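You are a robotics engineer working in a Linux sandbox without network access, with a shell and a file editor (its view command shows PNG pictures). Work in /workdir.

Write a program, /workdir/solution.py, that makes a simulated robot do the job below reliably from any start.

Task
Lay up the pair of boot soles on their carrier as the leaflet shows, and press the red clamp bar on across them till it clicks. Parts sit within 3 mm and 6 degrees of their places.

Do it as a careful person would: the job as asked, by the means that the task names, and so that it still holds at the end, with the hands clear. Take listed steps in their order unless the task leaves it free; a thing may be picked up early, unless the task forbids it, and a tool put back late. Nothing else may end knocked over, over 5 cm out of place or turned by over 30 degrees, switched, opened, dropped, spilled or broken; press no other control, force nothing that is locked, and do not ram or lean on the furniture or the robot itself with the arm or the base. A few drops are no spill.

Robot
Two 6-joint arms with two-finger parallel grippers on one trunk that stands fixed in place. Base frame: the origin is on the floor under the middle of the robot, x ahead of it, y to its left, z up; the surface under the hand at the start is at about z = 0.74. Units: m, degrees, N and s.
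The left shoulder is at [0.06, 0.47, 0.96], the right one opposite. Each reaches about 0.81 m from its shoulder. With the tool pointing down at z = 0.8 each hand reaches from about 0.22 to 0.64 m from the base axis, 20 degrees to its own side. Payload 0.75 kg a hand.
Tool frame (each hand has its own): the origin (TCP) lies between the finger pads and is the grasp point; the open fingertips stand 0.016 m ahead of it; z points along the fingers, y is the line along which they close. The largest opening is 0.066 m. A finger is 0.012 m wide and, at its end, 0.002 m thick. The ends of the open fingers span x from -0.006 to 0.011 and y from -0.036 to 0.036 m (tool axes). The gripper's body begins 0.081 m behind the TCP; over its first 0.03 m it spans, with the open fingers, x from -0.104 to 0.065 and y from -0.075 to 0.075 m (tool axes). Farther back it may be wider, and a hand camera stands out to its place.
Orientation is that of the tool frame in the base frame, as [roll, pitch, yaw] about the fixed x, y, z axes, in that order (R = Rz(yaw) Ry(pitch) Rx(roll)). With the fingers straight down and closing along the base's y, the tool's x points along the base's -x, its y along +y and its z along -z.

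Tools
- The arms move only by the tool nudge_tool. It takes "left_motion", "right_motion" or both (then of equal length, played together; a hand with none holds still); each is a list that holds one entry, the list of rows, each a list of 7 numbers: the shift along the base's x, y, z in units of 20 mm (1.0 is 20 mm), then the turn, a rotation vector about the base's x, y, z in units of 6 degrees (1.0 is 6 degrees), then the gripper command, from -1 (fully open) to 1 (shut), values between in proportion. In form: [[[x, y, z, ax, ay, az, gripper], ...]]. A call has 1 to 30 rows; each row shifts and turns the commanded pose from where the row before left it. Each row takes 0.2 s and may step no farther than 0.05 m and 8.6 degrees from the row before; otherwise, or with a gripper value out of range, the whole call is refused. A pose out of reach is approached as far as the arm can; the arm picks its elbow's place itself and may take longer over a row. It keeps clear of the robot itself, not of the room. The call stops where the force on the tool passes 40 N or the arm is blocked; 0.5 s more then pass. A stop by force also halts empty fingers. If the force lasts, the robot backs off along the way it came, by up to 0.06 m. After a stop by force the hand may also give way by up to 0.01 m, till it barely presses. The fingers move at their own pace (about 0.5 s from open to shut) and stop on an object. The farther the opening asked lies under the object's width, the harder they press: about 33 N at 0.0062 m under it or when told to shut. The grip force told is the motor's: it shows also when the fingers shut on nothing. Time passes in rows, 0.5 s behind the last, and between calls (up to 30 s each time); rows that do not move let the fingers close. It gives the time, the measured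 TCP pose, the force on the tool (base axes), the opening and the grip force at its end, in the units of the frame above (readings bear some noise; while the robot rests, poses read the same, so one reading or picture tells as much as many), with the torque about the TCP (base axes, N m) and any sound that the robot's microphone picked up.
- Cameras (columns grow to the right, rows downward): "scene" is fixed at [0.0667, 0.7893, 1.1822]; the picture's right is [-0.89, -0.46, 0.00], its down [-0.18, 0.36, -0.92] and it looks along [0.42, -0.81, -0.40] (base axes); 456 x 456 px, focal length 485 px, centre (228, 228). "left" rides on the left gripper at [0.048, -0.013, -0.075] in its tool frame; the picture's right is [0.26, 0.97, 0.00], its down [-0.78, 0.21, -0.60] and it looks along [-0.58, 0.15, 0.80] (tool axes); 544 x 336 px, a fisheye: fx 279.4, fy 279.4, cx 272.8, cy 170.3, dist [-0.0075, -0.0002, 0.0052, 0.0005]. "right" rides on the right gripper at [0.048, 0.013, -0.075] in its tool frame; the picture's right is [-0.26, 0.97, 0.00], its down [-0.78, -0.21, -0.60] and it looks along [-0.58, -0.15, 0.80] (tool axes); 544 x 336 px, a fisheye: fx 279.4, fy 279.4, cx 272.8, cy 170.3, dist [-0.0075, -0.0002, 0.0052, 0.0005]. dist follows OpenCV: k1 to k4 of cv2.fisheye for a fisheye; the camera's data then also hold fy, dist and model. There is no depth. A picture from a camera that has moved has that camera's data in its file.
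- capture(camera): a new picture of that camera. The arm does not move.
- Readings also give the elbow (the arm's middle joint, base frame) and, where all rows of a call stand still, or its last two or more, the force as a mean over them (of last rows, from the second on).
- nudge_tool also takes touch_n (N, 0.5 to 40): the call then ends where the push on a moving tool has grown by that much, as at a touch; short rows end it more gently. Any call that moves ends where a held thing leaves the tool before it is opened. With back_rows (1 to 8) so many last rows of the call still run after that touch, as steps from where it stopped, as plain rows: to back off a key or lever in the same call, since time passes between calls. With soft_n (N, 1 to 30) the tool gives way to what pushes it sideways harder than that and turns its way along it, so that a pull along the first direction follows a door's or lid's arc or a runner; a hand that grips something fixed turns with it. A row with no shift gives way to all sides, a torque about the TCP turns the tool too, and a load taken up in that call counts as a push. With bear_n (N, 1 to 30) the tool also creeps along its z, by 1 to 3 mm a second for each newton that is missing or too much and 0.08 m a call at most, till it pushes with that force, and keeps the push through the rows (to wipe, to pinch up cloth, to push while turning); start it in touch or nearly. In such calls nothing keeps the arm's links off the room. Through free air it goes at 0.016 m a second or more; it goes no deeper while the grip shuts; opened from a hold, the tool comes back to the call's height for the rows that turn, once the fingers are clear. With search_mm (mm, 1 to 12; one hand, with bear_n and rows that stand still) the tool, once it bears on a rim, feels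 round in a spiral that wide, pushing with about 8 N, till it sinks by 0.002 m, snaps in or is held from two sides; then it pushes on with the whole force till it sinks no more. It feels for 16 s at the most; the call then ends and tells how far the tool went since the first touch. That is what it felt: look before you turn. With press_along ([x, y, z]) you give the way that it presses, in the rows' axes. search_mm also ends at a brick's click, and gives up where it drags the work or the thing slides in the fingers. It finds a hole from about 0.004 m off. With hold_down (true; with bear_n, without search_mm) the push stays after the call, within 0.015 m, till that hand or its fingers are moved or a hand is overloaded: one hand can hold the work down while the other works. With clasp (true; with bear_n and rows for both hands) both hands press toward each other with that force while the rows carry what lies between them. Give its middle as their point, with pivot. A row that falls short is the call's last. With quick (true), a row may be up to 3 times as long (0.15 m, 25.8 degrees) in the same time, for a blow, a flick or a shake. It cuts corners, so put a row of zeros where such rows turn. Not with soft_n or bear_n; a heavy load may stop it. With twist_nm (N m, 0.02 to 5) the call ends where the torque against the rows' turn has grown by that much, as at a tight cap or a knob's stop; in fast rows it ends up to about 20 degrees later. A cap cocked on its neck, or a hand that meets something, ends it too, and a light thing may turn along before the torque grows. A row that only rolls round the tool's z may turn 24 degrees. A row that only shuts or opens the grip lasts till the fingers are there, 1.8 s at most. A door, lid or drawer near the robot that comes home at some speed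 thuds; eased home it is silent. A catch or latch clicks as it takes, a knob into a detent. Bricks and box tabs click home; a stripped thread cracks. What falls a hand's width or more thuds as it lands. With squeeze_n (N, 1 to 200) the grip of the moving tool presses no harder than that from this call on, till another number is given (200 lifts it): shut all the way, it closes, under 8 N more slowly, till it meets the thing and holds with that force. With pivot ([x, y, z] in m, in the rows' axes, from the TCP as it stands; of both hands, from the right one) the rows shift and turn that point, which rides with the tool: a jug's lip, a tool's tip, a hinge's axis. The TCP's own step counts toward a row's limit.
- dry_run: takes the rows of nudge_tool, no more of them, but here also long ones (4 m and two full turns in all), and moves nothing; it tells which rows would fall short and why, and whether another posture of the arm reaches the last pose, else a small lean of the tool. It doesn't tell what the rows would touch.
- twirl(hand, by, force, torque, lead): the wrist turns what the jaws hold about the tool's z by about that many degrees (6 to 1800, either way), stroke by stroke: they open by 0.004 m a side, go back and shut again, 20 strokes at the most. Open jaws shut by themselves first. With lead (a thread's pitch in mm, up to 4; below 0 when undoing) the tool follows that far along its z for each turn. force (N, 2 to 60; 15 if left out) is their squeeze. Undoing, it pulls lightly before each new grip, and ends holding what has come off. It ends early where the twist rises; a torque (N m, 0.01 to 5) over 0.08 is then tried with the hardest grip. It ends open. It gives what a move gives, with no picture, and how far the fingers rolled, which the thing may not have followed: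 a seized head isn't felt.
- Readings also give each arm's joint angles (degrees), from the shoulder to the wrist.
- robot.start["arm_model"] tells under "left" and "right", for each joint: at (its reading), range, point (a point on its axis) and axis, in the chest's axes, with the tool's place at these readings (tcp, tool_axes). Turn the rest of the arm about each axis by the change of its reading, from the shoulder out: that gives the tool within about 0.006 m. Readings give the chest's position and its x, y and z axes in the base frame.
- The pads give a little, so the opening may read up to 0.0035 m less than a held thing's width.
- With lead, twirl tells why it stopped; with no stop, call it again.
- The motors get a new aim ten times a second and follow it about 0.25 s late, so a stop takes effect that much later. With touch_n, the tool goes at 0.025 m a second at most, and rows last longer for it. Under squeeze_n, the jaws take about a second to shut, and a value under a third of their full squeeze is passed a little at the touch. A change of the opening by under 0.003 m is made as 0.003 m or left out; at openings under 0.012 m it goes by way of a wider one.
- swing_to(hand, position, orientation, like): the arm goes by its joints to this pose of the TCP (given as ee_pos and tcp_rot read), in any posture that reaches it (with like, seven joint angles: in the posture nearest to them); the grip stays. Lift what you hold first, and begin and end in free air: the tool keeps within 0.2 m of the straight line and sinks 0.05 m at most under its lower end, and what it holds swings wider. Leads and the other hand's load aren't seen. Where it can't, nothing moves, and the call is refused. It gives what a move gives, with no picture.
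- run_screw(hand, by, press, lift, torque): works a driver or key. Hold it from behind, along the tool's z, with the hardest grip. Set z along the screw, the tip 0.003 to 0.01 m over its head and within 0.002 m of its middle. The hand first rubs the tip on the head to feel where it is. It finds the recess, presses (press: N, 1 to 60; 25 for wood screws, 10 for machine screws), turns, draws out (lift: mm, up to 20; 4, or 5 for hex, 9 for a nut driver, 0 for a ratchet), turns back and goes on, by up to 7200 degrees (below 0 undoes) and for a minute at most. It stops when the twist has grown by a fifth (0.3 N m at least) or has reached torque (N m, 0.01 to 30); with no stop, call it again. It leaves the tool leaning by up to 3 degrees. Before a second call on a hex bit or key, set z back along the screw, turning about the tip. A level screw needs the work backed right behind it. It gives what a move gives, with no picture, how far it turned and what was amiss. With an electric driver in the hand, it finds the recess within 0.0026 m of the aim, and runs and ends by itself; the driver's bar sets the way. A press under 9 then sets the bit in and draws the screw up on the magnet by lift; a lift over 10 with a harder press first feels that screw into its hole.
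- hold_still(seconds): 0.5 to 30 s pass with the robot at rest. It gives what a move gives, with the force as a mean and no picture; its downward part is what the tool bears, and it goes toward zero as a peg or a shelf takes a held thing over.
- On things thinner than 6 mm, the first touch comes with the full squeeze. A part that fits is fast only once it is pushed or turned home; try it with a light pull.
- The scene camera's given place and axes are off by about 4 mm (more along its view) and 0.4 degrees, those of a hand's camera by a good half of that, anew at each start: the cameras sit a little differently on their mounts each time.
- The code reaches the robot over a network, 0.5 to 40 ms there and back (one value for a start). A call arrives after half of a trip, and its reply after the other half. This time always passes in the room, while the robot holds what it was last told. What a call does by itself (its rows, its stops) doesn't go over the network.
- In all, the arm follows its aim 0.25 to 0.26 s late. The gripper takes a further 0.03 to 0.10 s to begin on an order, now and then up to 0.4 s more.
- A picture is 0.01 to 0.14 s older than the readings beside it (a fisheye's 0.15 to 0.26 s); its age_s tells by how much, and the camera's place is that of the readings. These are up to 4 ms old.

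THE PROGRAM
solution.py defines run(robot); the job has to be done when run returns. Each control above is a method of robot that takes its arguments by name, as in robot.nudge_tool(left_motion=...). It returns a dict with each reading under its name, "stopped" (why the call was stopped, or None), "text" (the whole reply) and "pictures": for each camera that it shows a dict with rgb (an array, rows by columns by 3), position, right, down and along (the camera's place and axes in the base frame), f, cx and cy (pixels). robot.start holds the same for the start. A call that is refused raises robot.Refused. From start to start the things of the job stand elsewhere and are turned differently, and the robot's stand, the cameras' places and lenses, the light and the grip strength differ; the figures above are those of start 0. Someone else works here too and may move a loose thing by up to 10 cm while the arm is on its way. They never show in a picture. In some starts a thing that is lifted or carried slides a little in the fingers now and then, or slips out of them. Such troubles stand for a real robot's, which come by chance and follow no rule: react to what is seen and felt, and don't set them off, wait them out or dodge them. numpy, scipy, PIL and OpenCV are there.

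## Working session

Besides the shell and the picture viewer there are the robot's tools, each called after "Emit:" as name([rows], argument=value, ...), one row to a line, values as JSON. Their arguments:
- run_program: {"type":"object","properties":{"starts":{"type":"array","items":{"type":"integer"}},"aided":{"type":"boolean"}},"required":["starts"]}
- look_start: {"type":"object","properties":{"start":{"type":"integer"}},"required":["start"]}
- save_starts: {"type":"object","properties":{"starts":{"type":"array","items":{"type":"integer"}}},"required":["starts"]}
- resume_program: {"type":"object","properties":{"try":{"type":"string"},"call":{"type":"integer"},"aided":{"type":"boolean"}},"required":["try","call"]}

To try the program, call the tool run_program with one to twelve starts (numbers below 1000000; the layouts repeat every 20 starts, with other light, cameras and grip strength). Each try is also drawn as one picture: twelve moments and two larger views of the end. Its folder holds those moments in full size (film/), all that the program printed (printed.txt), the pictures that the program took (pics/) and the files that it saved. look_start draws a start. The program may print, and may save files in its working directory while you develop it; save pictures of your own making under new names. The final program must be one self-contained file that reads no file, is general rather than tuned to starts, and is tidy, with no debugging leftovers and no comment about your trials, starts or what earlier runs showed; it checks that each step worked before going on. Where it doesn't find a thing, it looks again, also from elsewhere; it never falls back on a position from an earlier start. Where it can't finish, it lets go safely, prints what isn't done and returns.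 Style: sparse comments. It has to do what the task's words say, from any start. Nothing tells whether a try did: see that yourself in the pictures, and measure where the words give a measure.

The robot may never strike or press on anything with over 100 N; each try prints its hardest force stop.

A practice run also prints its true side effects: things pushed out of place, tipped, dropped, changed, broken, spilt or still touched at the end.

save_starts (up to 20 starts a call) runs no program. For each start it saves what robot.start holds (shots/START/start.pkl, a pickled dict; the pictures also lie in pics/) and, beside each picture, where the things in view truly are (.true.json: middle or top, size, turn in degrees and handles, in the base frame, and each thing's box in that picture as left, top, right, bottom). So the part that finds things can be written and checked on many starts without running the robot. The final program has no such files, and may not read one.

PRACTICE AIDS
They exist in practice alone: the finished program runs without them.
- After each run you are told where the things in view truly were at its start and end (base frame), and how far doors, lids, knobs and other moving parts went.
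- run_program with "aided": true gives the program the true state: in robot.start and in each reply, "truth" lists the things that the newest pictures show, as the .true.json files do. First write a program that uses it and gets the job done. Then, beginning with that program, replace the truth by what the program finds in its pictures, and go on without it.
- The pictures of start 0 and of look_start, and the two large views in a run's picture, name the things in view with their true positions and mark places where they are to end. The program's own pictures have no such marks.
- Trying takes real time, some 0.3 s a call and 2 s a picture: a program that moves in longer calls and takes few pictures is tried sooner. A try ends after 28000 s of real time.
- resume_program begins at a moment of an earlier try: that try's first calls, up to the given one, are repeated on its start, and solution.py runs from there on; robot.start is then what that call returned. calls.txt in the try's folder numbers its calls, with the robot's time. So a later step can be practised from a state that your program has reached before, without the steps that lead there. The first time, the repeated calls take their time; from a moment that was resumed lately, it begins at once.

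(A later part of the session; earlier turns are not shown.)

```bash
cd /workdir; cat src/a_geom.py src/c_shapes.py
```

```text
"""Lay up a pair of boot soles on their carrier and press the clamp bar on. Lengths in mm, angles in degrees."""
import contextlib
import copy

import cv2
import numpy as np
from scipy.interpolate import CubicSpline
from scipy.ndimage import gaussian_filter1d
from scipy.spatial.transform import Rotation

# ---------------------------------------------------------------- geometry


def turn(axis, angle):
    a = np.radians(angle)
    i, j = (axis + 1) % 3, (axis + 2) % 3
    T = np.zeros(np.shape(a) + (4, 4))
    T[..., axis, axis] = T[..., 3, 3] = 1
    T[..., i, i] = T[..., j, j] = np.cos(a)
    T[..., j, i] = np.sin(a)
    T[..., i, j] = -np.sin(a)
    return T


def shift(x=0, y=0, z=0):
    T = np.zeros(np.broadcast(x, y, z).shape + (4, 4)) + np.eye(4)
    T[..., 0, 3], T[..., 1, 3], T[..., 2, 3] = x, y, z
    return T


def level(x, y, z, yaw):
    return shift(x, y, z) @ turn(2, yaw)


def pose(R, p):
    T = shift(*p)
    T[:3, :3] = R
    return T


def inv(T):
    return np.linalg.inv(T)


def apply(T, X):
    return np.asarray(X) @ np.swapaxes(T[..., :3, :3], -1, -2) + (T[..., None, :3, 3] if T.ndim > 2 else T[:3, 3])


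def twist(d):
    return pose(Rotation.from_rotvec(d[3:], degrees=True).as_matrix(), d[:3])


def gap_between(A, B):
    """Shift and rotation vector that take B to A, in the common frame."""
    return np.r_[A[:3, 3] - B[:3, 3], Rotation.from_matrix(A[:3, :3] @ B[:3, :3].T).as_rotvec(degrees=True)]


def heading(T):
    return np.degrees(np.arctan2(T[..., 1, 0], T[..., 0, 0]))


def tilt(T):
    return np.degrees(np.arccos(np.clip(T[..., 2, 2], -1, 1)))


def levelled(T, point):
    return level(*apply(T, point), heading(T)) @ shift(*-point)


def wrap(a, period=360):
    return (a + period / 2) % period - period / 2


def norm(v):
    return np.linalg.norm(v, axis=-1)


def unit(v):
    return v / (norm(v)[..., None] + 1e-12)


# ---------------------------------------------------------------- kinematics

SIDE = {'left': 1, 'right': -1}
UPPER, KINK, FORE, HAND = 305.85, 11.227, 300.0, 199.8
DOWN = turn(1, 180)


def shoulder(hand):
    return np.array([60, 470 * SIDE[hand], 960.0])


def links(hand, q):
    """Frames at the six joints, then the tool's."""
    q = np.moveaxis(np.asarray(q, float), -1, 0)
    F = [shift(*shoulder(hand)) @ turn(2, q[0])]
    F.append(F[-1] @ turn(1, q[1] + KINK))
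    F.append(F[-1] @ shift(z=UPPER) @ turn(1, q[2] - KINK))
    F.append(F[-1] @ shift(z=FORE) @ turn(2, q[3]))
    F.append(F[-1] @ turn(1, q[4]))
    F.append(F[-1] @ turn(2, q[5]))
    return F + [F[-1] @ shift(z=HAND)]


def fk(hand, q):
    return links(hand, q)[-1]


def ik(hand, T, straightest=1.0):
    """Joint angles, and by how much the wrist falls short with the elbow no straighter than given."""
    W = T[..., :3, 3] - HAND * T[..., :3, 2] - shoulder(hand)
    waist = np.degrees(np.arctan2(W[..., 1], W[..., 0]))
    longest = np.sqrt(UPPER ** 2 + FORE ** 2 + 2 * UPPER * FORE * np.cos(np.radians(straightest)))
    bend = np.arccos((np.minimum(norm(W), longest) ** 2 - UPPER ** 2 - FORE ** 2) / (2 * UPPER * FORE))
    upper = np.degrees(np.arctan2(norm(W[..., :2]), W[..., 2]) - np.arctan2(FORE * np.sin(bend), UPPER + FORE * np.cos(bend)))
    M = turn(1, -upper - np.degrees(bend)) @ turn(2, -waist) @ T
    wrist = np.degrees([np.arctan2(M[..., 1, 2], M[..., 0, 2]), np.arccos(np.clip(M[..., 2, 2], -1, 1)), np.arctan2(M[..., 2, 1], -M[..., 2, 0])])
    return np.stack([waist, upper - KINK, np.degrees(bend) + KINK, *wrist], -1), np.maximum(norm(W) - longest, 0)


def joint_axes(F):
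    return np.array([f[:3, k] for f, k in zip(F, (2, 1, 1, 2, 1, 2))]), np.array([f[:3, 3] for f in F[:6]])


def jacobian(hand, q, point=(0, 0, 0)):
    """Shift of a point of the tool and turn of the tool for one degree of each joint."""
    F = links(hand, q)
    axes, origins = joint_axes(F)
    return np.vstack([np.radians(np.cross(axes, apply(F[-1], point) - origins)).T, axes.T])


def gravity(hand, q):
    """Torque of the arm's own weight at each joint, N m."""
    F = links(hand, q)
    axes, origins = joint_axes(F)
    torque = np.zeros(6)
    for mass, link, centre in ((0.79, 1, (0, 0, 208)), (0.85, 2, (0, 0, 186)), (0.9, 5, (-12, 0, 75))):
        torque[:link + 1] += (np.cross(apply(F[link], centre) - origins, [0, 0, -9.81e-3 * mass]) * axes).sum(1)[:link + 1]
    return torque


# ---------------------------------------------------------------- shapes, each in its own frame with its underside at z = 0

TABLE, BOARD, SPACERS, PLATE, FLOOR, RIM, POST, PIN = 740.0, 749.0, 761.0, 750.5, 778.0, 782.0, 787.4, 798.3
SUNK = FLOOR - 6
SOLE = [(-149.8, 74.5), (-148.2, 61.8), (-142.6, 50.4), (-133.4, 41.4), (-120.9, 35.3), (-104.8, 32.1), (-83.3, 31.9), (-54.0, 34.5),
        (-30.7, 38.2), (-15.5, 38.6), (-1.6, 33.2), (16.4, 23.0), (35.7, 14.6), (55.1, 10.1), (76.4, 8.7), (96.7, 10.4), (113.7, 14.9),
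        (127.6, 22.2), (138.3, 32.1), (145.6, 43.8), (148.8, 56.4), (147.6, 69.4), (142.2, 82.4), (133.1, 94.1), (120.3, 104.1),
        (103.6, 112.1), (83.6, 117.8), (62.8, 120.7), (41.4, 119.7), (9.8, 114.9), (-18.0, 112.5), (-46.8, 113.2), (-80.6, 115.9),
        (-103.0, 116.0), (-119.5, 113.1), (-132.5, 107.1), (-142.0, 98.4), (-147.8, 87.4)]
HEEL_GROOVE = [(0, 33.67), (15.38, 33.81), (30.63, 31.9), (44.79, 26.1), (55.02, 14.85), (58.43, 0)]
TOE_GROOVE = [(0, 45.57), (15.28, 42.15), (29.88, 36.53), (42.66, 27.57), (51.91, 15.02), (55.82, 0)]
# x, y, z and yaw of each place in the left sole, in the carrier's frame; the right sole mirrors them
PLACES = {'heel cushion': (-104, 73.96, SUNK, 0), 'shank': (-22.06, 74.38, SUNK, -2.31), 'forefoot pad': (69.29, 64.26, SUNK, -7),
          'heel counter': (-83, 73.94, SUNK, 180), 'toe guard': (84.85, 62.44, SUNK, -6.49), 'insole': (0, 70, RIM, 0)}


def place(kind, side):
    if kind == 'clamp bar':
        return level(0, 0, POST, 90)
    x, y, z, yaw = PLACES[kind]
    return level(x, y * side, z, yaw * side)


def spline(points, count, closed=False, cut=0):
    P = np.vstack([points, points[:1]]) if closed else np.array(points, float)
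    s = np.r_[0, np.cumsum(norm(np.diff(P, axis=0)))]
    P = CubicSpline(s, P, bc_type='periodic' if closed else 'not-a-knot')(np.linspace(0, s[-1], 600))
    s = np.r_[0, np.cumsum(norm(np.diff(P, axis=0)))]
    at = np.linspace(cut, s[-1] - cut, count, endpoint=not closed)
    return np.stack([np.interp(at, s, c) for c in P.T], 1)


def horseshoe(half, count, cut=0):
    return spline(np.vstack([np.multiply(half, [1, -1]), half[-2::-1]]), count, cut=cut)


def circle(radius, count):
    a = np.linspace(0, 2 * np.pi, count, endpoint=False)
    return radius * np.c_[np.cos(a), np.sin(a)]


def trapezoid(length, rear, front, radius, count):
    V = np.array([(-length, -rear), (length, -front), (length, front), (-length, rear)]) / 2
    P = []
    for before, corner, after in zip(np.roll(V, 1, 0), V, np.roll(V, -1, 0)):
        u, v = unit(before - corner), unit(after - corner)
        half = np.arccos(u @ v) / 2
        a = np.arctan2(u[0], -u[1]) + np.linspace(0, np.pi - 2 * half, 12)
        P += list(corner + unit(u + v) * radius / np.sin(half) + radius * np.c_[np.cos(a), np.sin(a)])
    P = np.array(P + P[:1])
    s = np.r_[0, np.cumsum(norm(np.diff(P, axis=0)))]
    return np.stack([np.interp(np.linspace(0, s[-1], count, endpoint=False), s, c) for c in P.T], 1)


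def tangents(P, closed=True):
    return unit(np.roll(P, -1, 0) - np.roll(P, 1, 0) if closed else np.gradient(P, axis=0, edge_order=2))


def normals(P, closed=True):
    return tangents(P, closed)[:, ::-1] * [1, -1]


def lifted(P, z):
    return np.c_[P, np.broadcast_to(z, len(P))]


class Shape:
    """A plate, flat or bent: rings around its border, the way out of it there, and convex cells that fill it."""
    grain = 1

    def __init__(self, rings, out, cells, inside, outside):
        self.rings, self.out, self.cells, self.inside, self.outside = rings, out, cells, inside, outside
        self.along = tangents(rings.mean(1))
        self.points = np.vstack([rings[::2, 0], rings[::2, -1]])
        self.centre = (self.points.min(0) + self.points.max(0)) / 2
        self.foot = self.points[self.points[:, 2] < 0.01]

    def edges(self, eye):
        """Edge points, the way along and out of each, and its tone: 1 if lighter inside, -1 if darker, 0 if told by colour."""
        side = unit(np.cross(self.along, self.rings.mean(1) - eye))
        side *= np.sign((side * self.out).sum(1))[:, None]
        outermost = np.einsum('nij,nj->ni', self.rings, side).argmax(1)
        return self.rings[np.arange(len(side)), outermost], self.along, side, np.zeros(len(side))

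    def hub(self, pinch):
        """The point about which it can turn in fingers that hold it at a spot."""
        return pinch

    def squashed(self, axis, width):
        S = pose(np.eye(3) + (width / np.ptp(self.points @ axis) - 1) * np.outer(axis, axis), (0, 0, 0))
        return Shape(apply(S, self.rings), self.out, [apply(S, cell) for cell in self.cells], apply(S, self.inside), apply(S, self.outside))

    def sunk(self, depth):
        """What shows of it in a pocket."""
        shape = copy.copy(self)
        shape.rings = np.maximum(self.rings, [-np.inf, -np.inf, depth])
        shape.cells = [np.maximum(cell, [-np.inf, -np.inf, depth]) for cell in self.cells]
        return shape


def slab(outline, height, bevel, slices=1):
    n = normals(outline)
    rings = np.stack([lifted(outline - n * inset, z) for inset, z in ((bevel, 0), (0, bevel), (0, height - bevel), (bevel, height))], 1)
    cuts = np.linspace(outline[:, 0].min(), outline[:, 0].max(), slices + 1)
    slack = norm(outline[1] - outline[0])
    cells = [rings[(outline[:, 0] > a - slack) & (outline[:, 0] < b + slack)].reshape(-1, 3) for a, b in zip(cuts, cuts[1:])]
    return Shape(rings, lifted(n, 0), cells, lifted(np.vstack([outline - n * 2.5, outline - n * 6]), height), lifted(outline + n * 6, height))


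class Wall(Shape):
    def __init__(self, groove, offset, thickness, flare, cut, heights, bow, pale):
        u = np.linspace(-1, 1, 49)
        curve = horseshoe(groove, len(u), cut)
        n = normals(curve, False)
        self.base = curve + n * (offset + thickness / 2 + bow[0] * u ** 2 + bow[1] * u ** 4)[:, None]
        self.normal, self.flare = n, flare
        self.height = CubicSpline(np.linspace(-1, 1, 9), np.r_[heights[::-1], heights[1:]])(u)

        def sheet(share, out=0):
            return lifted(self.base + n * (out + flare * self.height * share)[:, None], self.height * share)

        rise = np.linspace(0.1, 0.9, 18)
        faces = [np.vstack([sheet(0, d), [sheet(s, d)[-1] for s in rise], sheet(1, d)[::-1], [sheet(s, d)[0] for s in rise[::-1]]])
                 for d in (-thickness / 2, thickness / 2)]
        ends, up = lifted(tangents(curve, False), 0), np.tile([0, 0, 1], (len(u), 1))
        out = np.vstack([-up, [ends[-1]] * len(rise), up, [-ends[0]] * len(rise)])
        corners = np.stack([sheet(s, d) for s in (0, 1) for d in (-thickness / 2, thickness / 2)], 1)
        cells = [corners[k:k + 3].reshape(-1, 3) for k in range(0, len(u) - 1, 2)]
        inside = np.vstack([sheet(s)[1:-1] for s in (0.15, 0.5, 0.85)])
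        outside = np.vstack([sheet(0.15, 12), sheet(0.15, -12), sheet(0.85, 12), sheet(0.85, -12), sheet(1) + [0, 0, 10]])
        super().__init__(np.stack(faces, 1), out, cells, inside, outside)
        self.rings = np.maximum(self.rings, [-np.inf, -np.inf, 2 * pale])
        self.grain = 1 if pale else 0.5
        self.pale, self.top, self.shown = pale, out[:, 2] > 0, np.ones(len(out), bool)
        tips, way, across = [0, -1] * 4, tangents(sheet(1), False), lifted(n, 0)
        self.band = (np.vstack([sheet(1, -thickness / 2)[1:-1], sheet(1, thickness / 2)[1:-1], sheet(1)[tips]]),
                     np.vstack([way[1:-1], way[1:-1], across[tips]]),
                     np.vstack([-across[1:-1], across[1:-1], way[tips] * np.tile([[-1], [1]], (4, 1))]))

    def edges(self, eye):
        """From near by, the top shows as a band: lighter than the wall's faces and, on a dark wall, darker than what lies behind."""
        edges = super().edges(eye)
        if norm(eye) > 260:
            return [a[self.shown] for a in edges]
        X, _, out = self.band
        tone = self.pale | ((unit(eye - X) * out).sum(1) > 0.08)
        return [np.concatenate([a[self.shown & ~self.top], b]) for a, b in zip(edges, (*self.band, tone))]

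    def hub(self, pinch):
        k = norm(self.base - pinch[:2]).argmin().clip(3, len(self.base) - 4)
        radius = norm(self.base[k + 3] - self.base[k - 3]) / norm(self.normal[k + 3] - self.normal[k - 3])
        return pinch - np.r_[self.normal[k], 0] * min(radius, 120)

    def sunk(self, depth):
        shape = copy.copy(self)
        shape.shown = self.rings[:, 0, 2] > depth + 4
        return shape


def insole(side):
    sole = spline(SOLE, 200, True)
    outline = (sole - normals(sole) * 8.85 - [0, PLACES['insole'][1]]) * [1, side]
    return slab(outline[::side], 5, 0.3, 24)


SHAPES = {'heel cushion': slab(circle(18.5, 60), 10, 0.7), 'shank': slab(trapezoid(89.3, 17.4, 17.4, 5.8, 110), 10, 0.7),
          'forefoot pad': slab(trapezoid(51.4, 41.5, 59.5, 10.2, 96), 10, 0.7), 'clamp bar': slab(trapezoid(210, 24, 24, 1, 180), 14, 0.5),
          'heel counter': Wall(np.add(HEEL_GROOVE, [0.6, 0]), 0.89, 2.2, 0.071, 2.1, [52.9, 50.9, 45, 36.6, 25], (0.1, -0.72), True),
          'toe guard': Wall(TOE_GROOVE, 1.1, 2.0, 0.047, 0.85, [34.6, 33.5, 30.25, 26, 18.9], (0.45, -0.7), False),
          'left insole': insole(1), 'right insole': insole(-1)}


class Carrier:
    """The edges of both soles; each is lighter on its inner side."""
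    cells, grain = (), 1

    def __init__(self):
        self.sole = spline(SOLE, 200, True)
        self.pockets = {'heel cushion': circle(19.5, 40), 'shank': trapezoid(91.13, 19.23, 19.23, 6.8, 70),
                        'forefoot pad': trapezoid(53.1, 43.1, 61.44, 11.05, 60)}
        curves = [(np.eye(4), lifted(self.sole, RIM), normals(self.sole), False)]
        curves += [(place(kind, 1), lifted(P, 6), -normals(P), False) for kind, P in self.pockets.items()]
        for kind, half in (('heel counter', HEEL_GROOVE), ('toe guard', TOE_GROOVE)):
            P = horseshoe(half, 50, 2)
            curves.append((place(kind, 1), lifted(P, 6), normals(P, False), True))
        both = lambda parts: np.vstack([np.vstack(parts) * [1, side, 1] for side in (1, -1)])
        self.points = both([apply(T, P) for T, P, _, _ in curves])
        self.out = both([lifted(n, 0) @ T[:3, :3].T for T, _, n, _ in curves])
        self.groove = np.tile(np.concatenate([[groove] * len(P) for _, P, _, groove in curves]), 2)
        self.centre = np.array([0, 0, FLOOR])
        self.inside = both([lifted(self.sole - normals(self.sole) * 14, RIM)])
        self.outside = both([lifted(self.sole + normals(self.sole) * 7, RIM)])

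    def edges(self, eye):
        sight = eye - self.points
        seen = ~self.groove | ((sight * self.out).sum(1) < 0.85 * sight[:, 2])
        return self.points[seen], np.cross([0, 0, 1], self.out[seen]), self.out[seen], np.ones(seen.sum())


CARRIER = Carrier()
FINGERTIP = np.array([2.4, 0, 17.3])
# one finger in the tool's frame, y counted from its pad
WEDGE = np.array([(7.2, 0.2, 17.6), (7.8, 2, 17.6), (-2.5, 0.2, 17.6), (-3, 2, 17.6), (19.3, 27.4, -40), (21, 6.5, -47), (-29.8, 7.9, -60), (-24, 28, -60)])
BOSS = np.array([(x, y, z) for y in (6.3, 26.5) for x, z in [*(circle(9, 12) + [20.5, -51]), (22, -74), (-24, -74), (-24, -58)]])


def fingers(cell, opening):
    return [(cell + [0, opening / 2, 0]) * [1, side, 1] for side in (1, -1)]


class Fingers:
    """The straight edges of the open fingers."""
    cells, grain = (), 1
    centre = FINGERTIP

    def __init__(self, opening):
        lines = [(WEDGE[a], WEDGE[b], np.linspace(lo, hi, n), out) for a, b, lo, hi, n, out in
                 ((1, 4, 0.04, 0.6, 24, (1, 0, 0)), (2, 6, 0.04, 0.75, 24, (0, -1, 0)), (0, 2, 0.25, 0.75, 6, (0, -1, 1)))]
        self.points = np.vstack(fingers(np.vstack([a + (b - a) * t[:, None] for a, b, t, _ in lines]), opening))
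        self.along = np.vstack(fingers(np.vstack([[unit(b - a)] * len(t) for a, b, t, _ in lines]), 0))
        self.out = np.vstack(fingers(np.vstack([[out] * len(t) for _, _, t, out in lines]), 0))

    def edges(self, eye):
        return self.points, self.along, self.out, -np.ones(len(self.out))
```

```bash
cd /workdir; cat src/d_vision.py src/e_colour.py; ls runs | tail -30
```

```text
# ---------------------------------------------------------------- pictures


def mount(hand):
    s = SIDE[hand]
    return shift(47.7, -12.8 * s, -74.8) @ turn(2, -14.85 * s) @ turn(1, -36.64) @ turn(2, 90)


def ramp(value, zero, one):
    return np.clip((value - zero) / (one - zero), 0, 1)


def sample(image, uv):
    flat = np.clip(uv, -9, 9999).reshape(-1, 2).astype(np.float32)
    rows = np.resize(flat, (-(-len(flat) // 1024) or 1, 1024, 2))
    values = cv2.remap(image, rows, None, cv2.INTER_LINEAR, borderMode=cv2.BORDER_REPLICATE)
    return values.reshape(-1, *image.shape[2:])[:len(flat)].reshape(uv.shape[:-1] + image.shape[2:])


class View:
    """A hand camera's picture. Its pose, T, is the best estimate of the true one."""

    def __init__(self, picture, arm, white):
        self.hand, self.opening = arm.hand, arm.opening
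        self.rgb = picture['rgb'].astype(np.float32)
        self.focal, self.middle, self.dist = np.array([picture['f'], picture['fy']]), np.array([picture['cx'], picture['cy']]), picture['dist']
        axes = Rotation.from_matrix(np.array([picture['right'], picture['down'], picture['along']]).T).as_matrix()
        self.T = pose(axes, np.array(picture['position']) * 1000)
        self.q = arm.q + np.linalg.lstsq(jacobian(arm.hand, arm.q), gap_between(self.T @ inv(mount(arm.hand)), fk(arm.hand, arm.q)), rcond=None)[0]
        self.white = white
        self.frame = np.zeros(self.rgb.shape[:2], np.uint8)
        v, u = np.indices(self.frame.shape)
        self.frame[3:-3, 3:-3] = 1
        self.frame[np.hypot(u - self.middle[0], v - self.middle[1]) > 295] = 0
        self.free = self.frame
        self.likeness = {}

    def project(self, X, T=np.eye(4)):
        c = apply(inv(self.T) @ T, X)
        r = norm(c[..., :2]) + 1e-9
        a = np.minimum(np.arctan2(r, c[..., 2]), 1.6)
        return c[..., :2] * (a * np.polyval([*self.dist[::-1], 1], a * a) / r)[..., None] * self.focal + self.middle

    def paint(self, cells, T, grow=0, scale=1):
        mask = np.zeros(np.multiply(self.frame.shape, scale), np.uint8)
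        for cell in cells:
            uv = (self.project(cell, T) + 0.5) * scale - 0.5
            cv2.fillConvexPoly(mask, cv2.convexHull((uv * 16).astype(np.int32)), 1, 8, 4)
        return cv2.dilate(mask, cv2.getStructuringElement(cv2.MORPH_ELLIPSE, (2 * grow + 1,) * 2)) if grow else mask

    def hide_fingers(self, tool):
        cells = [(c[:, None] + (c - c[:, None]) * np.array([0, 0.25, 0.5])[:, None, None, None]).reshape(-1, 3) for c in fingers(WEDGE, self.opening)]
        self.free = self.frame & ~self.paint(cells, tool, 3) & ~self.paint(fingers(BOSS, self.opening), tool, 5) & 1

    def without(self, parts):
        """The pixels that show neither the fingers nor any of these parts."""
        mask = self.free
        for part in parts:
            mask = mask & ~self.paint(part.shape.cells, part.pose, 4) & 1
        return mask

    def colour(self, name):
        """How much each pixel looks like a thing of that colour, 0 to 1. A clipped channel may truly be brighter."""
        if name not in self.likeness:
            rgb = cv2.GaussianBlur(self.rgb, (0, 0), 0.7)
            clipped, rgb = ramp(rgb, 242, 252), rgb / self.white.astype(np.float32)
            self.likeness[name] = np.max([likeness(rgb + clipped * (gain * rgb.max(2, keepdims=True) - rgb), name) for gain in (1, 1.18)], 0)
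        return self.likeness[name]


def outline(view, shape, T, free):
    """The visible edge points of a shape, their pixels, and the outward normals and tones there."""
    X, along, out, tone = shape.edges(apply(inv(T), view.T[:3, 3]))
    uv = view.project(X, T)
    n = unit(view.project(X + along * 0.01, T) - uv)[:, ::-1] * [1, -1]
    spread = (n * (view.project(X + out * 0.01, T) - uv)).sum(1) * 100
    n *= np.sign(spread)[:, None]
    seen = (sample(free, uv) > 0) & (abs(spread) > 0.4)
    if shape.cells:
        seen &= (tone != 0) | (sample(view.paint(shape.cells, T, scale=2), (uv + n * 1.5) * 2 + 0.5) == 0)
    return X[seen], uv[seen], n[seen], tone[seen, None]


def find_edges(view, colour, uv, n, tone, reach):
    """Offset along each normal to the likeliest edge, and whether there is one."""
    s = np.arange(-reach - 2.5, reach + 2.6, 0.5)
    line = uv[:, None] + n[:, None] * s[:, None]
    slope = gaussian_filter1d(sample(view.rgb, line), 1.2, axis=1, order=1) * 2
    like = sample(view.colour(colour), line)
    strength = np.where(tone, -tone * slope.mean(2), norm(slope) / 1.7)
    worth = np.where(tone, 1, 0.15 + np.clip(np.roll(like, 4, 1) - np.roll(like, -4, 1), 0, 1))
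    peak = (strength > np.roll(strength, 1, 1)) & (strength >= np.roll(strength, -1, 1)) & (strength > 2.5) & (abs(s) <= reach)
    score = np.where(peak, worth * np.sqrt(abs(strength)) * np.exp(-1.5 * (s / reach) ** 2), 0)
    k = score.argmax(1).clip(1, len(s) - 2)
    a, b, c = (strength[np.arange(len(k)), k + d] for d in (-1, 0, 1))
    return s[k] + (0.25 * (a - c) / np.minimum(a - 2 * b + c, -1e-6)).clip(-0.5, 0.5), score.max(1) > 0


class Fit:
    """Pose of a shape refined on its edges in some views. A prior is a pose and its spread in the axes of a frame."""

    def __init__(self, views, shape, colour, T, spread, prior=None, frame=None, free=None):
        prior = T if prior is None else prior
        frame = pose(np.eye(3), apply(prior, shape.centre)) if frame is None else frame
        free = free or [view.free for view in views]
        stiffness = np.diag(1 / np.square(spread))
        self.T = T
        for reach in np.maximum(np.array([6, 5, 4, 3, 2, 2]) * shape.grain, 2):
            away = gap_between(inv(frame) @ self.T @ inv(prior) @ frame, np.eye(4))
            H, b, misses = stiffness.copy(), -stiffness @ away, []
            for view, mask in zip(views, free):
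                X, uv, n, tone = outline(view, shape, self.T, mask)
                if len(X) < 3:
                    continue
                offset, found = find_edges(view, colour, uv, n, tone, reach)
                X = apply(inv(frame) @ self.T, X)
                G = np.stack([((view.project(X + d * 0.01, frame) - uv) * n).sum(1) * 100 for d in np.eye(3)], 1)
                J = np.hstack([G, np.radians(np.cross(X, G))])
                weight = found / (1 + (offset / (0.25 * reach)) ** 2) / (0.4 * reach) ** 2
                H += J.T * weight @ J
                b += J.T * weight @ offset
                misses += list(np.where(found, abs(offset), 9))
            self.T = frame @ twist(np.linalg.solve(H, b)) @ inv(frame) @ self.T
        self.count = len(misses)
        self.share = np.sum(np.exp(-0.5 * np.square(np.divide(misses, 0.8 if len(views) == 1 else 1.3)))) / (self.count + 5)
        self.covariance = inv(H)


JITTER = np.vstack([np.zeros(6), np.random.default_rng(0).normal(size=(200, 6))])


def lock(views, shape, colour, T, span, spread, frame=None, free=None, tries=3):
    """Search the poses within a span of T for the shape's contrast, and refine the best of them."""
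    frame = pose(np.eye(3), apply(T, shape.centre)) if frame is None else frame
    free = free or [view.free for view in views]
    moved = lambda d: frame @ shift(*d.T[:3]) @ turn(0, d.T[3]) @ turn(1, d.T[4]) @ turn(2, d.T[5]) @ inv(frame) @ T
    likes = [cv2.GaussianBlur(np.dstack([view.colour(colour), view.colour('light')]), (0, 0), 1.5 * shape.grain) for view in views]

    def contrast(d, about):
        score = -0.5 * np.square(d / spread).sum(1)
        for view, mask, like in zip(views, free, likes):
            X, _, n, tone = (a[::len(a) // 200 + 1] for a in outline(view, shape, about, mask))
            uv, n = view.project(X, moved(d)), 2.5 * shape.grain * n
            step = np.tanh(3 / shape.grain * (sample(like, uv - n) - sample(like, uv + n)))
            score += (np.where(tone.T, tone.T * step[..., 1], step[..., 0]) * sample(mask, uv)).sum(1)
        return score

    grid = np.stack(np.meshgrid(*[np.linspace(-s, s, 2 * int(min(np.ceil(s / 2), 6)) + 1) for s in span]), -1).reshape(-1, 6)
    score, fits = contrast(grid, T), []
    for _ in range(tries):
        best = grid[score.argmax()]
        score[abs(grid - best).max(1) < 3.1] = -np.inf
        for scale in (1, 1, 0.6, 0.4) * (shape.grain < 1):
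            near = best + JITTER * scale * np.minimum(spread, 2) / 1.5
            best = near[contrast(near, moved(best)).argmax()]
        fits.append(Fit(views, shape, colour, moved(best), spread, T, frame, free))
        if fits[-1].share > 0.8 or np.isinf(score).all():
            break
    return max(fits, key=lambda fit: fit.share)


def search(views, free, shape, colour, z, box, yaws, count=2, cell=2.5):
    """Level poses at height z, anywhere in a box of the table, at which all views show the shape's colour and none around it."""
    x, y = np.meshgrid(np.arange(box[0], box[1], cell), np.arange(box[2], box[3], cell), indexing='ij')
    points = np.vstack([shape.inside, shape.outside])
    weights = np.r_[np.full(len(shape.inside), 1 / len(shape.inside)), np.full(len(shape.outside), -1 / len(shape.outside))]
    floors = np.round((points[:, 2] - points[0, 2]) / 8) * 8 + points[0, 2]
    centre = shape.centre * [1, 1, 0]
    half = int(norm(points[:, :2] - centre[:2]).max() / cell) + 2
    scores = np.zeros((len(yaws),) + x.shape, np.float32)
    for floor in np.unique(floors):
        uvs = [view.project(np.stack([x, y, np.full_like(x, z + floor)], -1)) for view in views]
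        like = np.array([sample(view.colour(colour), uv) for view, uv in zip(views, uvs)])
        seen = np.array([sample(mask, uv) for mask, uv in zip(free, uvs)]) > 0
        layer = np.where(seen.any(0), (np.where(seen, like, 9).min(0) + (like * seen).sum(0) / np.maximum(seen.sum(0), 1)) / 2, 0.2)
        for score, yaw in zip(scores, yaws):
            kernel = np.zeros((2 * half + 1,) * 2, np.float32)
            i, j, _ = (np.round(apply(turn(2, yaw), points[floors == floor] - centre) / cell).astype(int) + half).T
            np.add.at(kernel, (i, j), weights[floors == floor])
            score += cv2.filter2D(layer.astype(np.float32), -1, kernel)
    found = []
    for _ in range(count):
        k, i, j = np.unravel_index(scores.argmax(), scores.shape)
        found.append((scores[k, i, j], level(x[i, j], y[i, j], z, yaws[k]) @ shift(*-centre)))
        scores[abs(wrap(np.array(yaws) - yaws[k])) < 35, max(i - 5, 0):i + 6, max(j - 5, 0):j + 6] = -9
    return found


def covered(view, shape, colour, T, free):
    """The likeness of each pixel that the shape would fill."""
    return view.colour(colour)[(view.paint(shape.cells, T) & free).view(bool)]


def tumble(views, free, shape, colour, T):
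    """The pose about where T is, however tilted, in which the shape covers most of its colour."""
    random, middle = np.random.default_rng(0), shift(*shape.centre)
    scored = lambda P: (sum((covered(view, shape, colour, P, mask) - 0.45).sum() for view, mask in zip(views, free)), P)
    pool = [scored(T)]
    for scale in np.geomspace(1, 0.05, 16):
        pool += [scored(P @ middle @ twist(random.normal(size=6) * scale * np.repeat([8, 30], 3)) @ inv(middle))
                 for _, P in pool for _ in range(120 // len(pool))]
        pool = sorted(pool, key=lambda entry: -entry[0])[:8]
    T = pool[0][1]
    return T if T[2, 2] > 0 or isinstance(shape, Wall) else T @ middle @ turn(0, 180) @ inv(middle)


# ---------------------------------------------------------------- where the arms and the carrier truly are


class Calibration:
    """Kalman filter over each arm's joint offsets, flex and camera mount, and the carrier's x, y and yaw, at first and now."""
    SPREAD = [2, 2, 2, 3, 3, 3] + [0.08, 0.15, 0.5, 1.0] + [0.2, 0.2, 0.2, 0.3, 0.3, 0.3]

    def __init__(self):
        self.P = np.diag(np.square(self.SPREAD * 2 + [0] * 6))
        self.x = np.zeros(len(self.P))
        self.mounts, self.mounted = {hand: mount(hand) for hand in SIDE}, dict.fromkeys(SIDE, False)

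    def block(self, hand):
        return np.arange(len(self.SPREAD)) + len(self.SPREAD) * (hand == 'right')

    def offsets(self, hand, q, x=None):
        own = (self.x if x is None else x)[self.block(hand)]
        return own[:6] + np.r_[0, own[6:10], 0] * (gravity(hand, q) - [0, 8, 4, 0, 0, 0])

    def tool(self, hand, q, x=None):
        return fk(hand, q + self.offsets(hand, q, x))

    def mount(self, hand, x=None):
        return shift(*FINGERTIP) @ twist((self.x if x is None else x)[self.block(hand)][10:]) @ shift(*-FINGERTIP) @ self.mounts[hand]

    def camera(self, view, x=None):
        return self.tool(view.hand, view.q, x) @ self.mount(view.hand, x)

    def reading(self, hand, q):
        """What the joints read when they truly stand at q."""
        return q - self.offsets(hand, q - self.offsets(hand, q))

    def carrier(self, x=None):
        a, b, yaw = (self.x if x is None else x)[-3:]
        return level(a, b, 0, yaw)

    def desk(self):
        """Where the carrier stood at first; the boards lie to either side of that."""
        return self.carrier(self.x[:-3])

    def begin(self, T):
        self.x[-6:] = [T[0, 3], T[1, 3], heading(T)] * 2
        self.P[-6:, -6:] = np.tile(np.diag([40, 40, 10]) ** 2, (2, 2))

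    def doubt(self, hand):
        self.P[self.block(hand), self.block(hand)] += np.square(self.SPREAD) / 50

    def loosen(self, mm, T=None):
        if T is not None:
            self.x[-3:] = T[0, 3], T[1, 3], heading(T)
        self.P[-3:, -3:] += np.diag([mm, mm, mm / 4]) ** 2

    def update(self, view, fit):
        """Take in a fit of the carrier in a view."""
        seen, middle = inv(view.T) @ fit.T, shift(*CARRIER.centre)
        miss = lambda x: gap_between(self.camera(view, x) @ seen @ middle, self.carrier(x) @ middle)
        noise = 4 * fit.covariance + np.diag([0.4] * 3 + [0.1] * 3) ** 2
        x = self.x.copy()
        for _ in range(2):
            r = miss(x)
            H = np.zeros((6, len(x)))
            for k in [*self.block(view.hand), -3, -2, -1]:
                H[:, k] = (r - miss(x + np.eye(len(x))[k] * 1e-3)) * 1e3
            K = self.P @ H.T @ inv(H @ self.P @ H.T + noise)
            x = self.x + K @ (r + H @ (x - self.x))
        self.x, self.P = x, self.P - K @ H @ self.P
        self.P = (self.P + self.P.T) / 2
        view.T = self.camera(view)
        view.carrier = view.T @ seen


def likeness(rgb, name):
    r, g, b = np.moveaxis(np.log(rgb + 6), -1, 0)
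    light, red, blue = np.exp((r + g + b) / 3), r - g, b - g
    return {'light': lambda: ramp(np.log(light), 3.4, 5.3),
            'blue': lambda: ramp(blue - red, 0.25, 0.6) * ramp(blue, 0.08, 0.22) * np.maximum(ramp(light, 60, 95), ramp(red, -0.7, -0.9)),
            'yellow': lambda: ramp(blue, -0.28, -0.55) * ramp(red, 0.32, 0.2),
            'orange': lambda: ramp(red, 0.16, 0.32) * ramp(blue, -0.15, -0.35),
            'teal': lambda: ramp(red, -0.3, -0.6) * ramp(blue, 0.25, 0.12),
            'red': lambda: ramp(red, 0.3, 0.7) * ramp(blue, -0.3, -0.15),
            'white': lambda: ramp(np.hypot(red - 0.01, blue + 0.03), 0.17, 0.07) * ramp(light, 50, 75),
            'black': lambda: np.maximum(ramp(np.hypot(red + 0.01, blue - 0.02), 0.22, 0.08) * ramp(light, 190, 80), ramp(light, 60, 35))}[name]()
022_start72
022_start73
022_start75
022_start76
022_start78
023_start64
024_start60
024_start63
024_start65
024_start67
024_start68
024_start74
024_start77
024_start79
024_start81
024_start84
024_start86
024_start98
025_start100
025_start101
025_start103
025_start105
025_start107
025_start108
025_start114
025_start116
025_start117
025_start118
025_start79
025_start86
```

```bash
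cd /workdir; cat dev/rec.py dev/tplan.py dev/st.py dev/s.py dev/fin.py; python3 - <<'E'
import json,glob
f=sorted(glob.glob('shots/3/pics/*scene*.true.json'))[0]
d=json.load(open(f))
print(json.dumps(d)[:3000])
E
```

```text
import pickle, traceback
np.set_printoptions(precision=2,suppress=True,linewidth=200)
LOG=[]; NOTES=[]; CLOCK=[0,0]
def note(what,view,fit,shape,free,data):
    NOTES.append('%d t%.0f %s %s %s'%(CLOCK[1],CLOCK[0],what,'' if fit is None else 'sh%.2f n%d'%(fit.share,fit.count),data if not isinstance(data,tuple) else ' '.join(map(str,data))))
class Recorder:
    def __init__(s,robot): s.robot=robot; s.start=robot.start; s.Refused=robot.Refused; LOG.append(('start',{},{k:v for k,v in robot.start.items() if k!='pictures'}))
    def __getattr__(s,name):
        def call(**kw):
            CLOCK[1]+=1
            try: r=getattr(s.robot,name)(**kw)
            except s.robot.Refused as e: LOG.append((name,kw,str(e))); NOTES.append('refused '+str(e)); raise
            CLOCK[0]=r.get('clock',CLOCK[0]); c=dict(r)
            c['pictures']={k:{a:b for a,b in p.items() if a!='rgb'} for k,p in r.get('pictures',{}).items()}
            if r.get('stopped') or r.get('heard'): NOTES.append('%d TEXT %s %s'%(CLOCK[1],r.get('stopped') or '',r.get('heard') or ''))
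            LOG.append((name,kw,c)); return r
        return call
_run=run
def run(robot):
    try: _run(Recorder(robot))
    except Exception: NOTES.append(traceback.format_exc()); print(NOTES[-1][-200:])
    pickle.dump(LOG,open('log.pkl','wb')); open('notes.txt','w').write('\n'.join(NOTES)+'\n')
exec(open('/workdir/dev/lib.py').read())
def truth_layout(s):
    tr={}
    for f in glob.glob(f'/workdir/shots/{s}/**/*.true.json',recursive=True):
        d=json.load(open(f)); d=d if isinstance(d,list) else d.get('things',d)
        for t in d: tr[(t['name'],tuple(t['centre']))]=t
    c=[t for t in tr.values() if t['name']=='sole carrier'][0]; C=shift(c['centre'][0]*1000,c['centre'][1]*1000,0); out={}
    for t in tr.values():
        n=KIND.get(t['name'],t['name'])
        if n not in SHAPES: continue
        p=np.array(t['centre'])*1000; side='left ' if p[1]>C[1,3] else 'right '
        yaw=t['yaw']+90+(180 if n=='heel counter' else 0)+(-90 if n=='clamp bar' else 0)
        T=level(*p,yaw)@shift(*-SHAPES[n].centre); T[2,3]=SPACERS if 'insole' in n else BOARD
        out[n if 'insole' in n or 'bar' in n else side+n]=T
    return C,out
def lean(g): return np.degrees(np.arctan2(g[2,0],-g[2,2]))
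if __name__=='__main__':
  parts=[Part(k,s) for k in PLACES for s in (1,-1)]+[Part('clamp bar',0)]
  print([len(p.grasps) for p in parts],len(hand_points(20)))
  for a in sys.argv[1:]:
    s,pull=map(int,(a+':0').split(':')[:2]); D,tr=truth_layout(s); C=shift(-pull)@D; o=[]; t=time.time()
    for p in parts: p.pose=tr.get(p.name)
    BL=[x for p in parts[10:12] if p.pose is not None for x in spacers(p)]
    for p in parts:
        if p.pose is None: o.append('?'); p.pose=C@p.place; continue
        R=Relief(fixtures(C,D)+BL+[x for q in parts if q is not p and q.pose is not None for x in patches(q.shape.cells,q.pose)],BOARD); w=''
        for k in range(4):
            c,h,g,goal,final=plan(p,C,D,R)
            if k==0: w='%.1f'%c
            if not np.isfinite(c): break
            w+='%s%.0f'%(h[0],lean(g)); p.pose=goal
            if final: break
        o.append(w); p.pose=C@p.place
    print(s,C[:2,3].astype(int),' '.join(o),'%.0fs'%(time.time()-t),flush=True)
"""replay; cache the notes with views and the truth"""
exec(open('/workdir/dev/replay.py').read().split("if __name__")[0])
import os
def cached(rn):
    f=f'/tmp/cache_{rn}.pkl'
    if os.path.exists(f): return pickle.load(open(f,'rb'))
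    out=[]; log=pickle.load(open(f'/workdir/runs/{rn}/log.pkl','rb')); views={}
    def patch(G):
        old=G['note']
        def note(what,view,fit,shape,free,data):
            job=G['job']; k=job.robot.k; h=job.hold
            out.append(dict(call=k,what=what,data=data if what!='TROUBLE' else str(data),T=fit and fit.T,share=fit and fit.share,truth=log[k][2].get('truth',[]),C=job.cal.carrier(),
                part=h and h.part.name,pose=h and h.part.pose,grasp=h and h.grasp,hand=view.hand if view else h and h.hand,viewT=view and view.T,tool=view and job.cal.tool(view.hand,view.q)))
        G['note']=note
        pic=G['Job'].picture
        def picture(s,hand):
            v=pic(s,hand); views[s.robot.k]=v; return v
        G['Job'].picture=picture
    replay(rn,patch=patch)
    V={k:{a:(b.astype(np.uint8) if a=='rgb' else {} if a=='likeness' else b) for a,b in v.__dict__.items()} for k,v in views.items()}
    pickle.dump((out,V),open(f,'wb')); return out,V
def current():
    G={}; exec(''.join(open(f).read() for f in sorted(glob.glob('/workdir/src/[a-y]_*.py'))),G); G['note']=lambda *a:None; G.pop('run'); return G
def mkview(d):
    v=View.__new__(View); v.__dict__=dict(d,rgb=d['rgb'].astype(np.float32),likeness={}); return v
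if __name__=='__main__':
    for rn in sys.argv[1:]: cached(rn)
"""one line per part: plans, pokes, verdicts"""
import sys,re,glob
for a in sys.argv[1:]:
  for d in sorted(glob.glob('/workdir/runs/'+a)):
    print('==',d[14:]); line=''; pokes=0; cur=None
    for l in open(d+'/notes.txt'):
        w=l.split()
        if len(w)<3 or not w[0].isdigit(): print(l.rstrip()[:200]); continue
        k=w[2] if w[1][0]=='t' else w[1]
        if k=='poke': pokes+=1; continue
        if k not in('plan','inspect','TROUBLE','TEXT','reach','pressed','post'): continue
        if pokes: line+=' p%d'%pokes; pokes=0
        if k=='plan':
            name=' '.join(w[3:-3])
            if name!=cur: line+=(' | ' if line else '')+w[0]+' '+''.join(x[:2] for x in name.split()); cur=name
            line+=' %s%s%s'%(w[-3][0],w[-1],'(%s)'%w[-2] if float(w[-2])>9 else '')
        elif k=='inspect':
            v=[float(x) for x in l[l.index('[')+1:l.index(']')].split()]
            line+='.' if (v[0]**2+v[1]**2)**.5<2.3 and v[2]<(4 if cur[-4:] in('sole',' bar') else 1.9) and v[6]>.6 else ' i[%.1f %.1f %.1f w%.1f]'%(*v[:3],v[6])
        elif k=='TROUBLE': line+=' <%s %s>'%(w[0],'SLIP' if 'left the tool' in l else ' '.join(w[3:])[:60])
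        elif k=='TEXT' and 'left the tool' not in l: line+=' {%s %s}'%(w[0],' '.join(w[2:])[:50])
        elif k in('reach','post'): line+=' | '+w[0]+' '+k
        elif k=='pressed': line+=' '+w[3]
    print(line)
"""last seen truth of each part against its place"""
import sys,glob,pickle,numpy as np
NOM={'heel cushion':(-104,74,777,0),'nylon shank':(-22,74.4,777,-2.3),'forefoot pad':(69.3,64.3,777,-7),'heel counter':(-118,74,798,0),'toe guard':(117,59,789,-6.5),'insole':(-1,65,784,0),'clamp bar':(0,0,794,90)}
for a in sys.argv[1:]:
  for d in sorted(glob.glob('/workdir/runs/'+a)):
    L=pickle.load(open(d+'/log.pkl','rb')); last={}; C=None
    for i,(n,kw,r) in enumerate(L):
        if not isinstance(r,dict) or n!='capture': continue
        tr=r.get('truth') or []
        car=[t for t in tr if t['name']=='sole carrier']
        if not car: continue
        C=car[0]; a_=np.radians(C['yaw']+90); R=np.array([[np.cos(a_),np.sin(a_)],[-np.sin(a_),np.cos(a_)]])
        for t in tr:
            k='insole' if 'insole' in t['name'] else t['name']
            if k not in NOM: continue
            p=R@(np.array(t['centre'][:2])-C['centre'][:2])*1000; s=1 if p[1]>0 else -1
            if k=='clamp bar': s=0
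            x,y,z,yaw=NOM[k]; e=np.r_[p-[x,y*s],t['centre'][2]*1000-z]
            if np.hypot(*e[:2])<25: last[k,s]=(e,((t['yaw']-C['yaw']-yaw*(s or 1)+45)%90-45)*(k!='heel cushion'),t.get('tilt',0),i)
    out=[]
    for k in NOM:
        for s in ((0,) if k=='clamp bar' else (1,-1)):
            nm=' lr'[s]+k.split()[-1][:3]
            if (k,s) not in last: out.append(nm+' MISSING'); continue
            e,yaw,tl,i=last[k,s]
            if np.linalg.norm(e)>1.9 or abs(e[2])>.9 or abs(yaw)>3 or tl>1.5: out.append('%s(%.1f %.1f %.1f y%.0f t%.0f @%d)'%(nm,*e,yaw,tl,i))
    print(d[14:],' '.join(out))
{"time_s": 0.0, "things": [{"name": "sole carrier", "centre": [0.488, 0.1, 0.769], "size": [0.27, 0.33, 0.058], "yaw": -90.0, "tilt": 0, "foot_top_z": [0.74, 0.798], "box": [158, 198, 347, 276]}, {"name": "heel counter", "centre": [0.342, 0.3, 0.775], "size": [0.078, 0.064, 0.052], "yaw": -149.0, "tilt": 0, "foot_top_z": [0.749, 0.801], "box": [158, 176, 196, 209]}, {"name": "toe guard", "centre": [0.632, 0.324, 0.766], "size": [0.098, 0.06, 0.034], "yaw": -73.0, "tilt": 0, "foot_top_z": [0.749, 0.783], "box": [278, 178, 313, 201]}, {"name": "heel cushion", "centre": [0.449, 0.28, 0.754], "size": [0.038, 0.038, 0.01], "yaw": 79.0, "tilt": 0, "foot_top_z": [0.749, 0.759], "box": [213, 197, 230, 200]}, {"name": "nylon shank", "centre": [0.494, 0.377, 0.754], "size": [0.018, 0.09, 0.01], "yaw": 117.0, "tilt": 0, "foot_top_z": [0.749, 0.759], "box": [221, 181, 254, 193]}, {"name": "forefoot pad", "centre": [0.533, 0.3, 0.754], "size": [0.056, 0.052, 0.01], "yaw": -90.0, "tilt": 0, "foot_top_z": [0.749, 0.759], "box": [246, 191, 270, 200]}, {"name": "left insole", "centre": [0.487, -0.279, 0.763], "size": [0.094, 0.281, 0.005], "yaw": -90.0, "tilt": 0, "foot_top_z": [0.761, 0.766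], "box": [167, 324, 387, 371]}, {"name": "heel counter", "centre": [0.377, -0.15, 0.775], "size": [0.078, 0.064, 0.052], "yaw": -178.0, "tilt": 0, "foot_top_z": [0.749, 0.801], "box": [163, 266, 217, 320]}, {"name": "toe guard", "centre": [0.613, -0.108, 0.766], "size": [0.098, 0.06, 0.034], "yaw": -90.0, "tilt": 0, "foot_top_z": [0.749, 0.783], "box": [313, 260, 359, 304]}, {"name": "heel cushion", "centre": [0.43, -0.077, 0.754], "size": [0.038, 0.038, 0.01], "yaw": -42.0, "tilt": 0, "foot_top_z": [0.749, 0.759], "box": [212, 271, 234, 287]}, {"name": "nylon shank", "centre": [0.652, -0.22, 0.754], "size": [0.018, 0.09, 0.01], "yaw": 172.0, "tilt": 0, "foot_top_z": [0.749, 0.759], "box": [374, 304, 399, 345]}, {"name": "forefoot pad", "centre": [0.533, -0.1, 0.754], "size": [0.056, 0.052, 0.01], "yaw": -90.0, "tilt": 0, "foot_top_z": [0.749, 0.759], "box": [270, 273, 306, 295]}, {"name": "right insole", "centre": [0.487, 0.479, 0.763], "size": [0.094, 0.281, 0.005], "yaw": -90.0, "tilt": 0, "foot_top_z": [0.761, 0.766], "box": [177, 164, 286, 177]}, {"name": "clamp bar", "centre": [0.5, -0.363, 0.756], "size": [0.21, 0.024, 0.014], "yaw": -1.0, "tilt": 0, "foot_top_z": [0.749, 0.763], "box": [207, 382, 392, 412]}, {"name": "sole parts board", "centre": [0.488, -0.21, 0.75], "size": [0.32, 0.33, 0.021], "yaw": -90.0, "tilt": 0, "foot_top_z": [0.74, 0.761], "box": [143, 271, 429, 419]}, {"name": "sole parts board", "centre": [0.488, 0.39, 0.75], "size": [0.28, 0.33, 0.021], "yaw": -90.0, "tilt": 0, "foot_top_z": [0.74, 0.761], "box": [165, 169, 312, 211]}]}
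```

```bash
cd /workdir; ls runs/025_start103 runs/025_start103/film; python3 dev/s.py '025_start103' | cut -c1-1500
```

```text
runs/025_start103:
calls.txt
film
film.png
log.pkl
notes.txt
pics
printed.txt
solution.py

runs/025_start103/film:
00_0s.png
01_60s.png
02_103s.png
03_182s.png
04_295s.png
05_456s.png
06_641s.png
07_881s.png
08_1092s.png
09_1359s.png
10_1592s.png
11_1934s.png
== 025_start103
36 lehecu l10 p4. | 90 rihecu r10 p2. | 122 lesh l15 p1. | 146 rish r35 p7. | 222 lefopa l10 p1. | 251 rifopa r15 p1 r40 p1. | 295 leheco l10 p4. | 347 riheco r10 p1. | 369 letogu l20 p1. | 400 ritogu r40 p1 i[0.3 0.2 2.1 w0.8].......... | 437 lein r35(10.7) p1 l0 p2. | 490 riin l-10 p2... | 537 clba r10 p1 r40 <564 SLIP> <592 the clamp bar is not to be seen>.. <629 the clamp bar is not to be seen> <653 the clamp bar is not to be seen> <677 the clamp bar is not to be seen> <701 the clamp bar is not to be seen> <725 the clamp bar is not to be seen> <749 the clamp bar is not to be seen> <773 the clamp bar is not to be seen> <797 the clamp bar is not to be seen>
```

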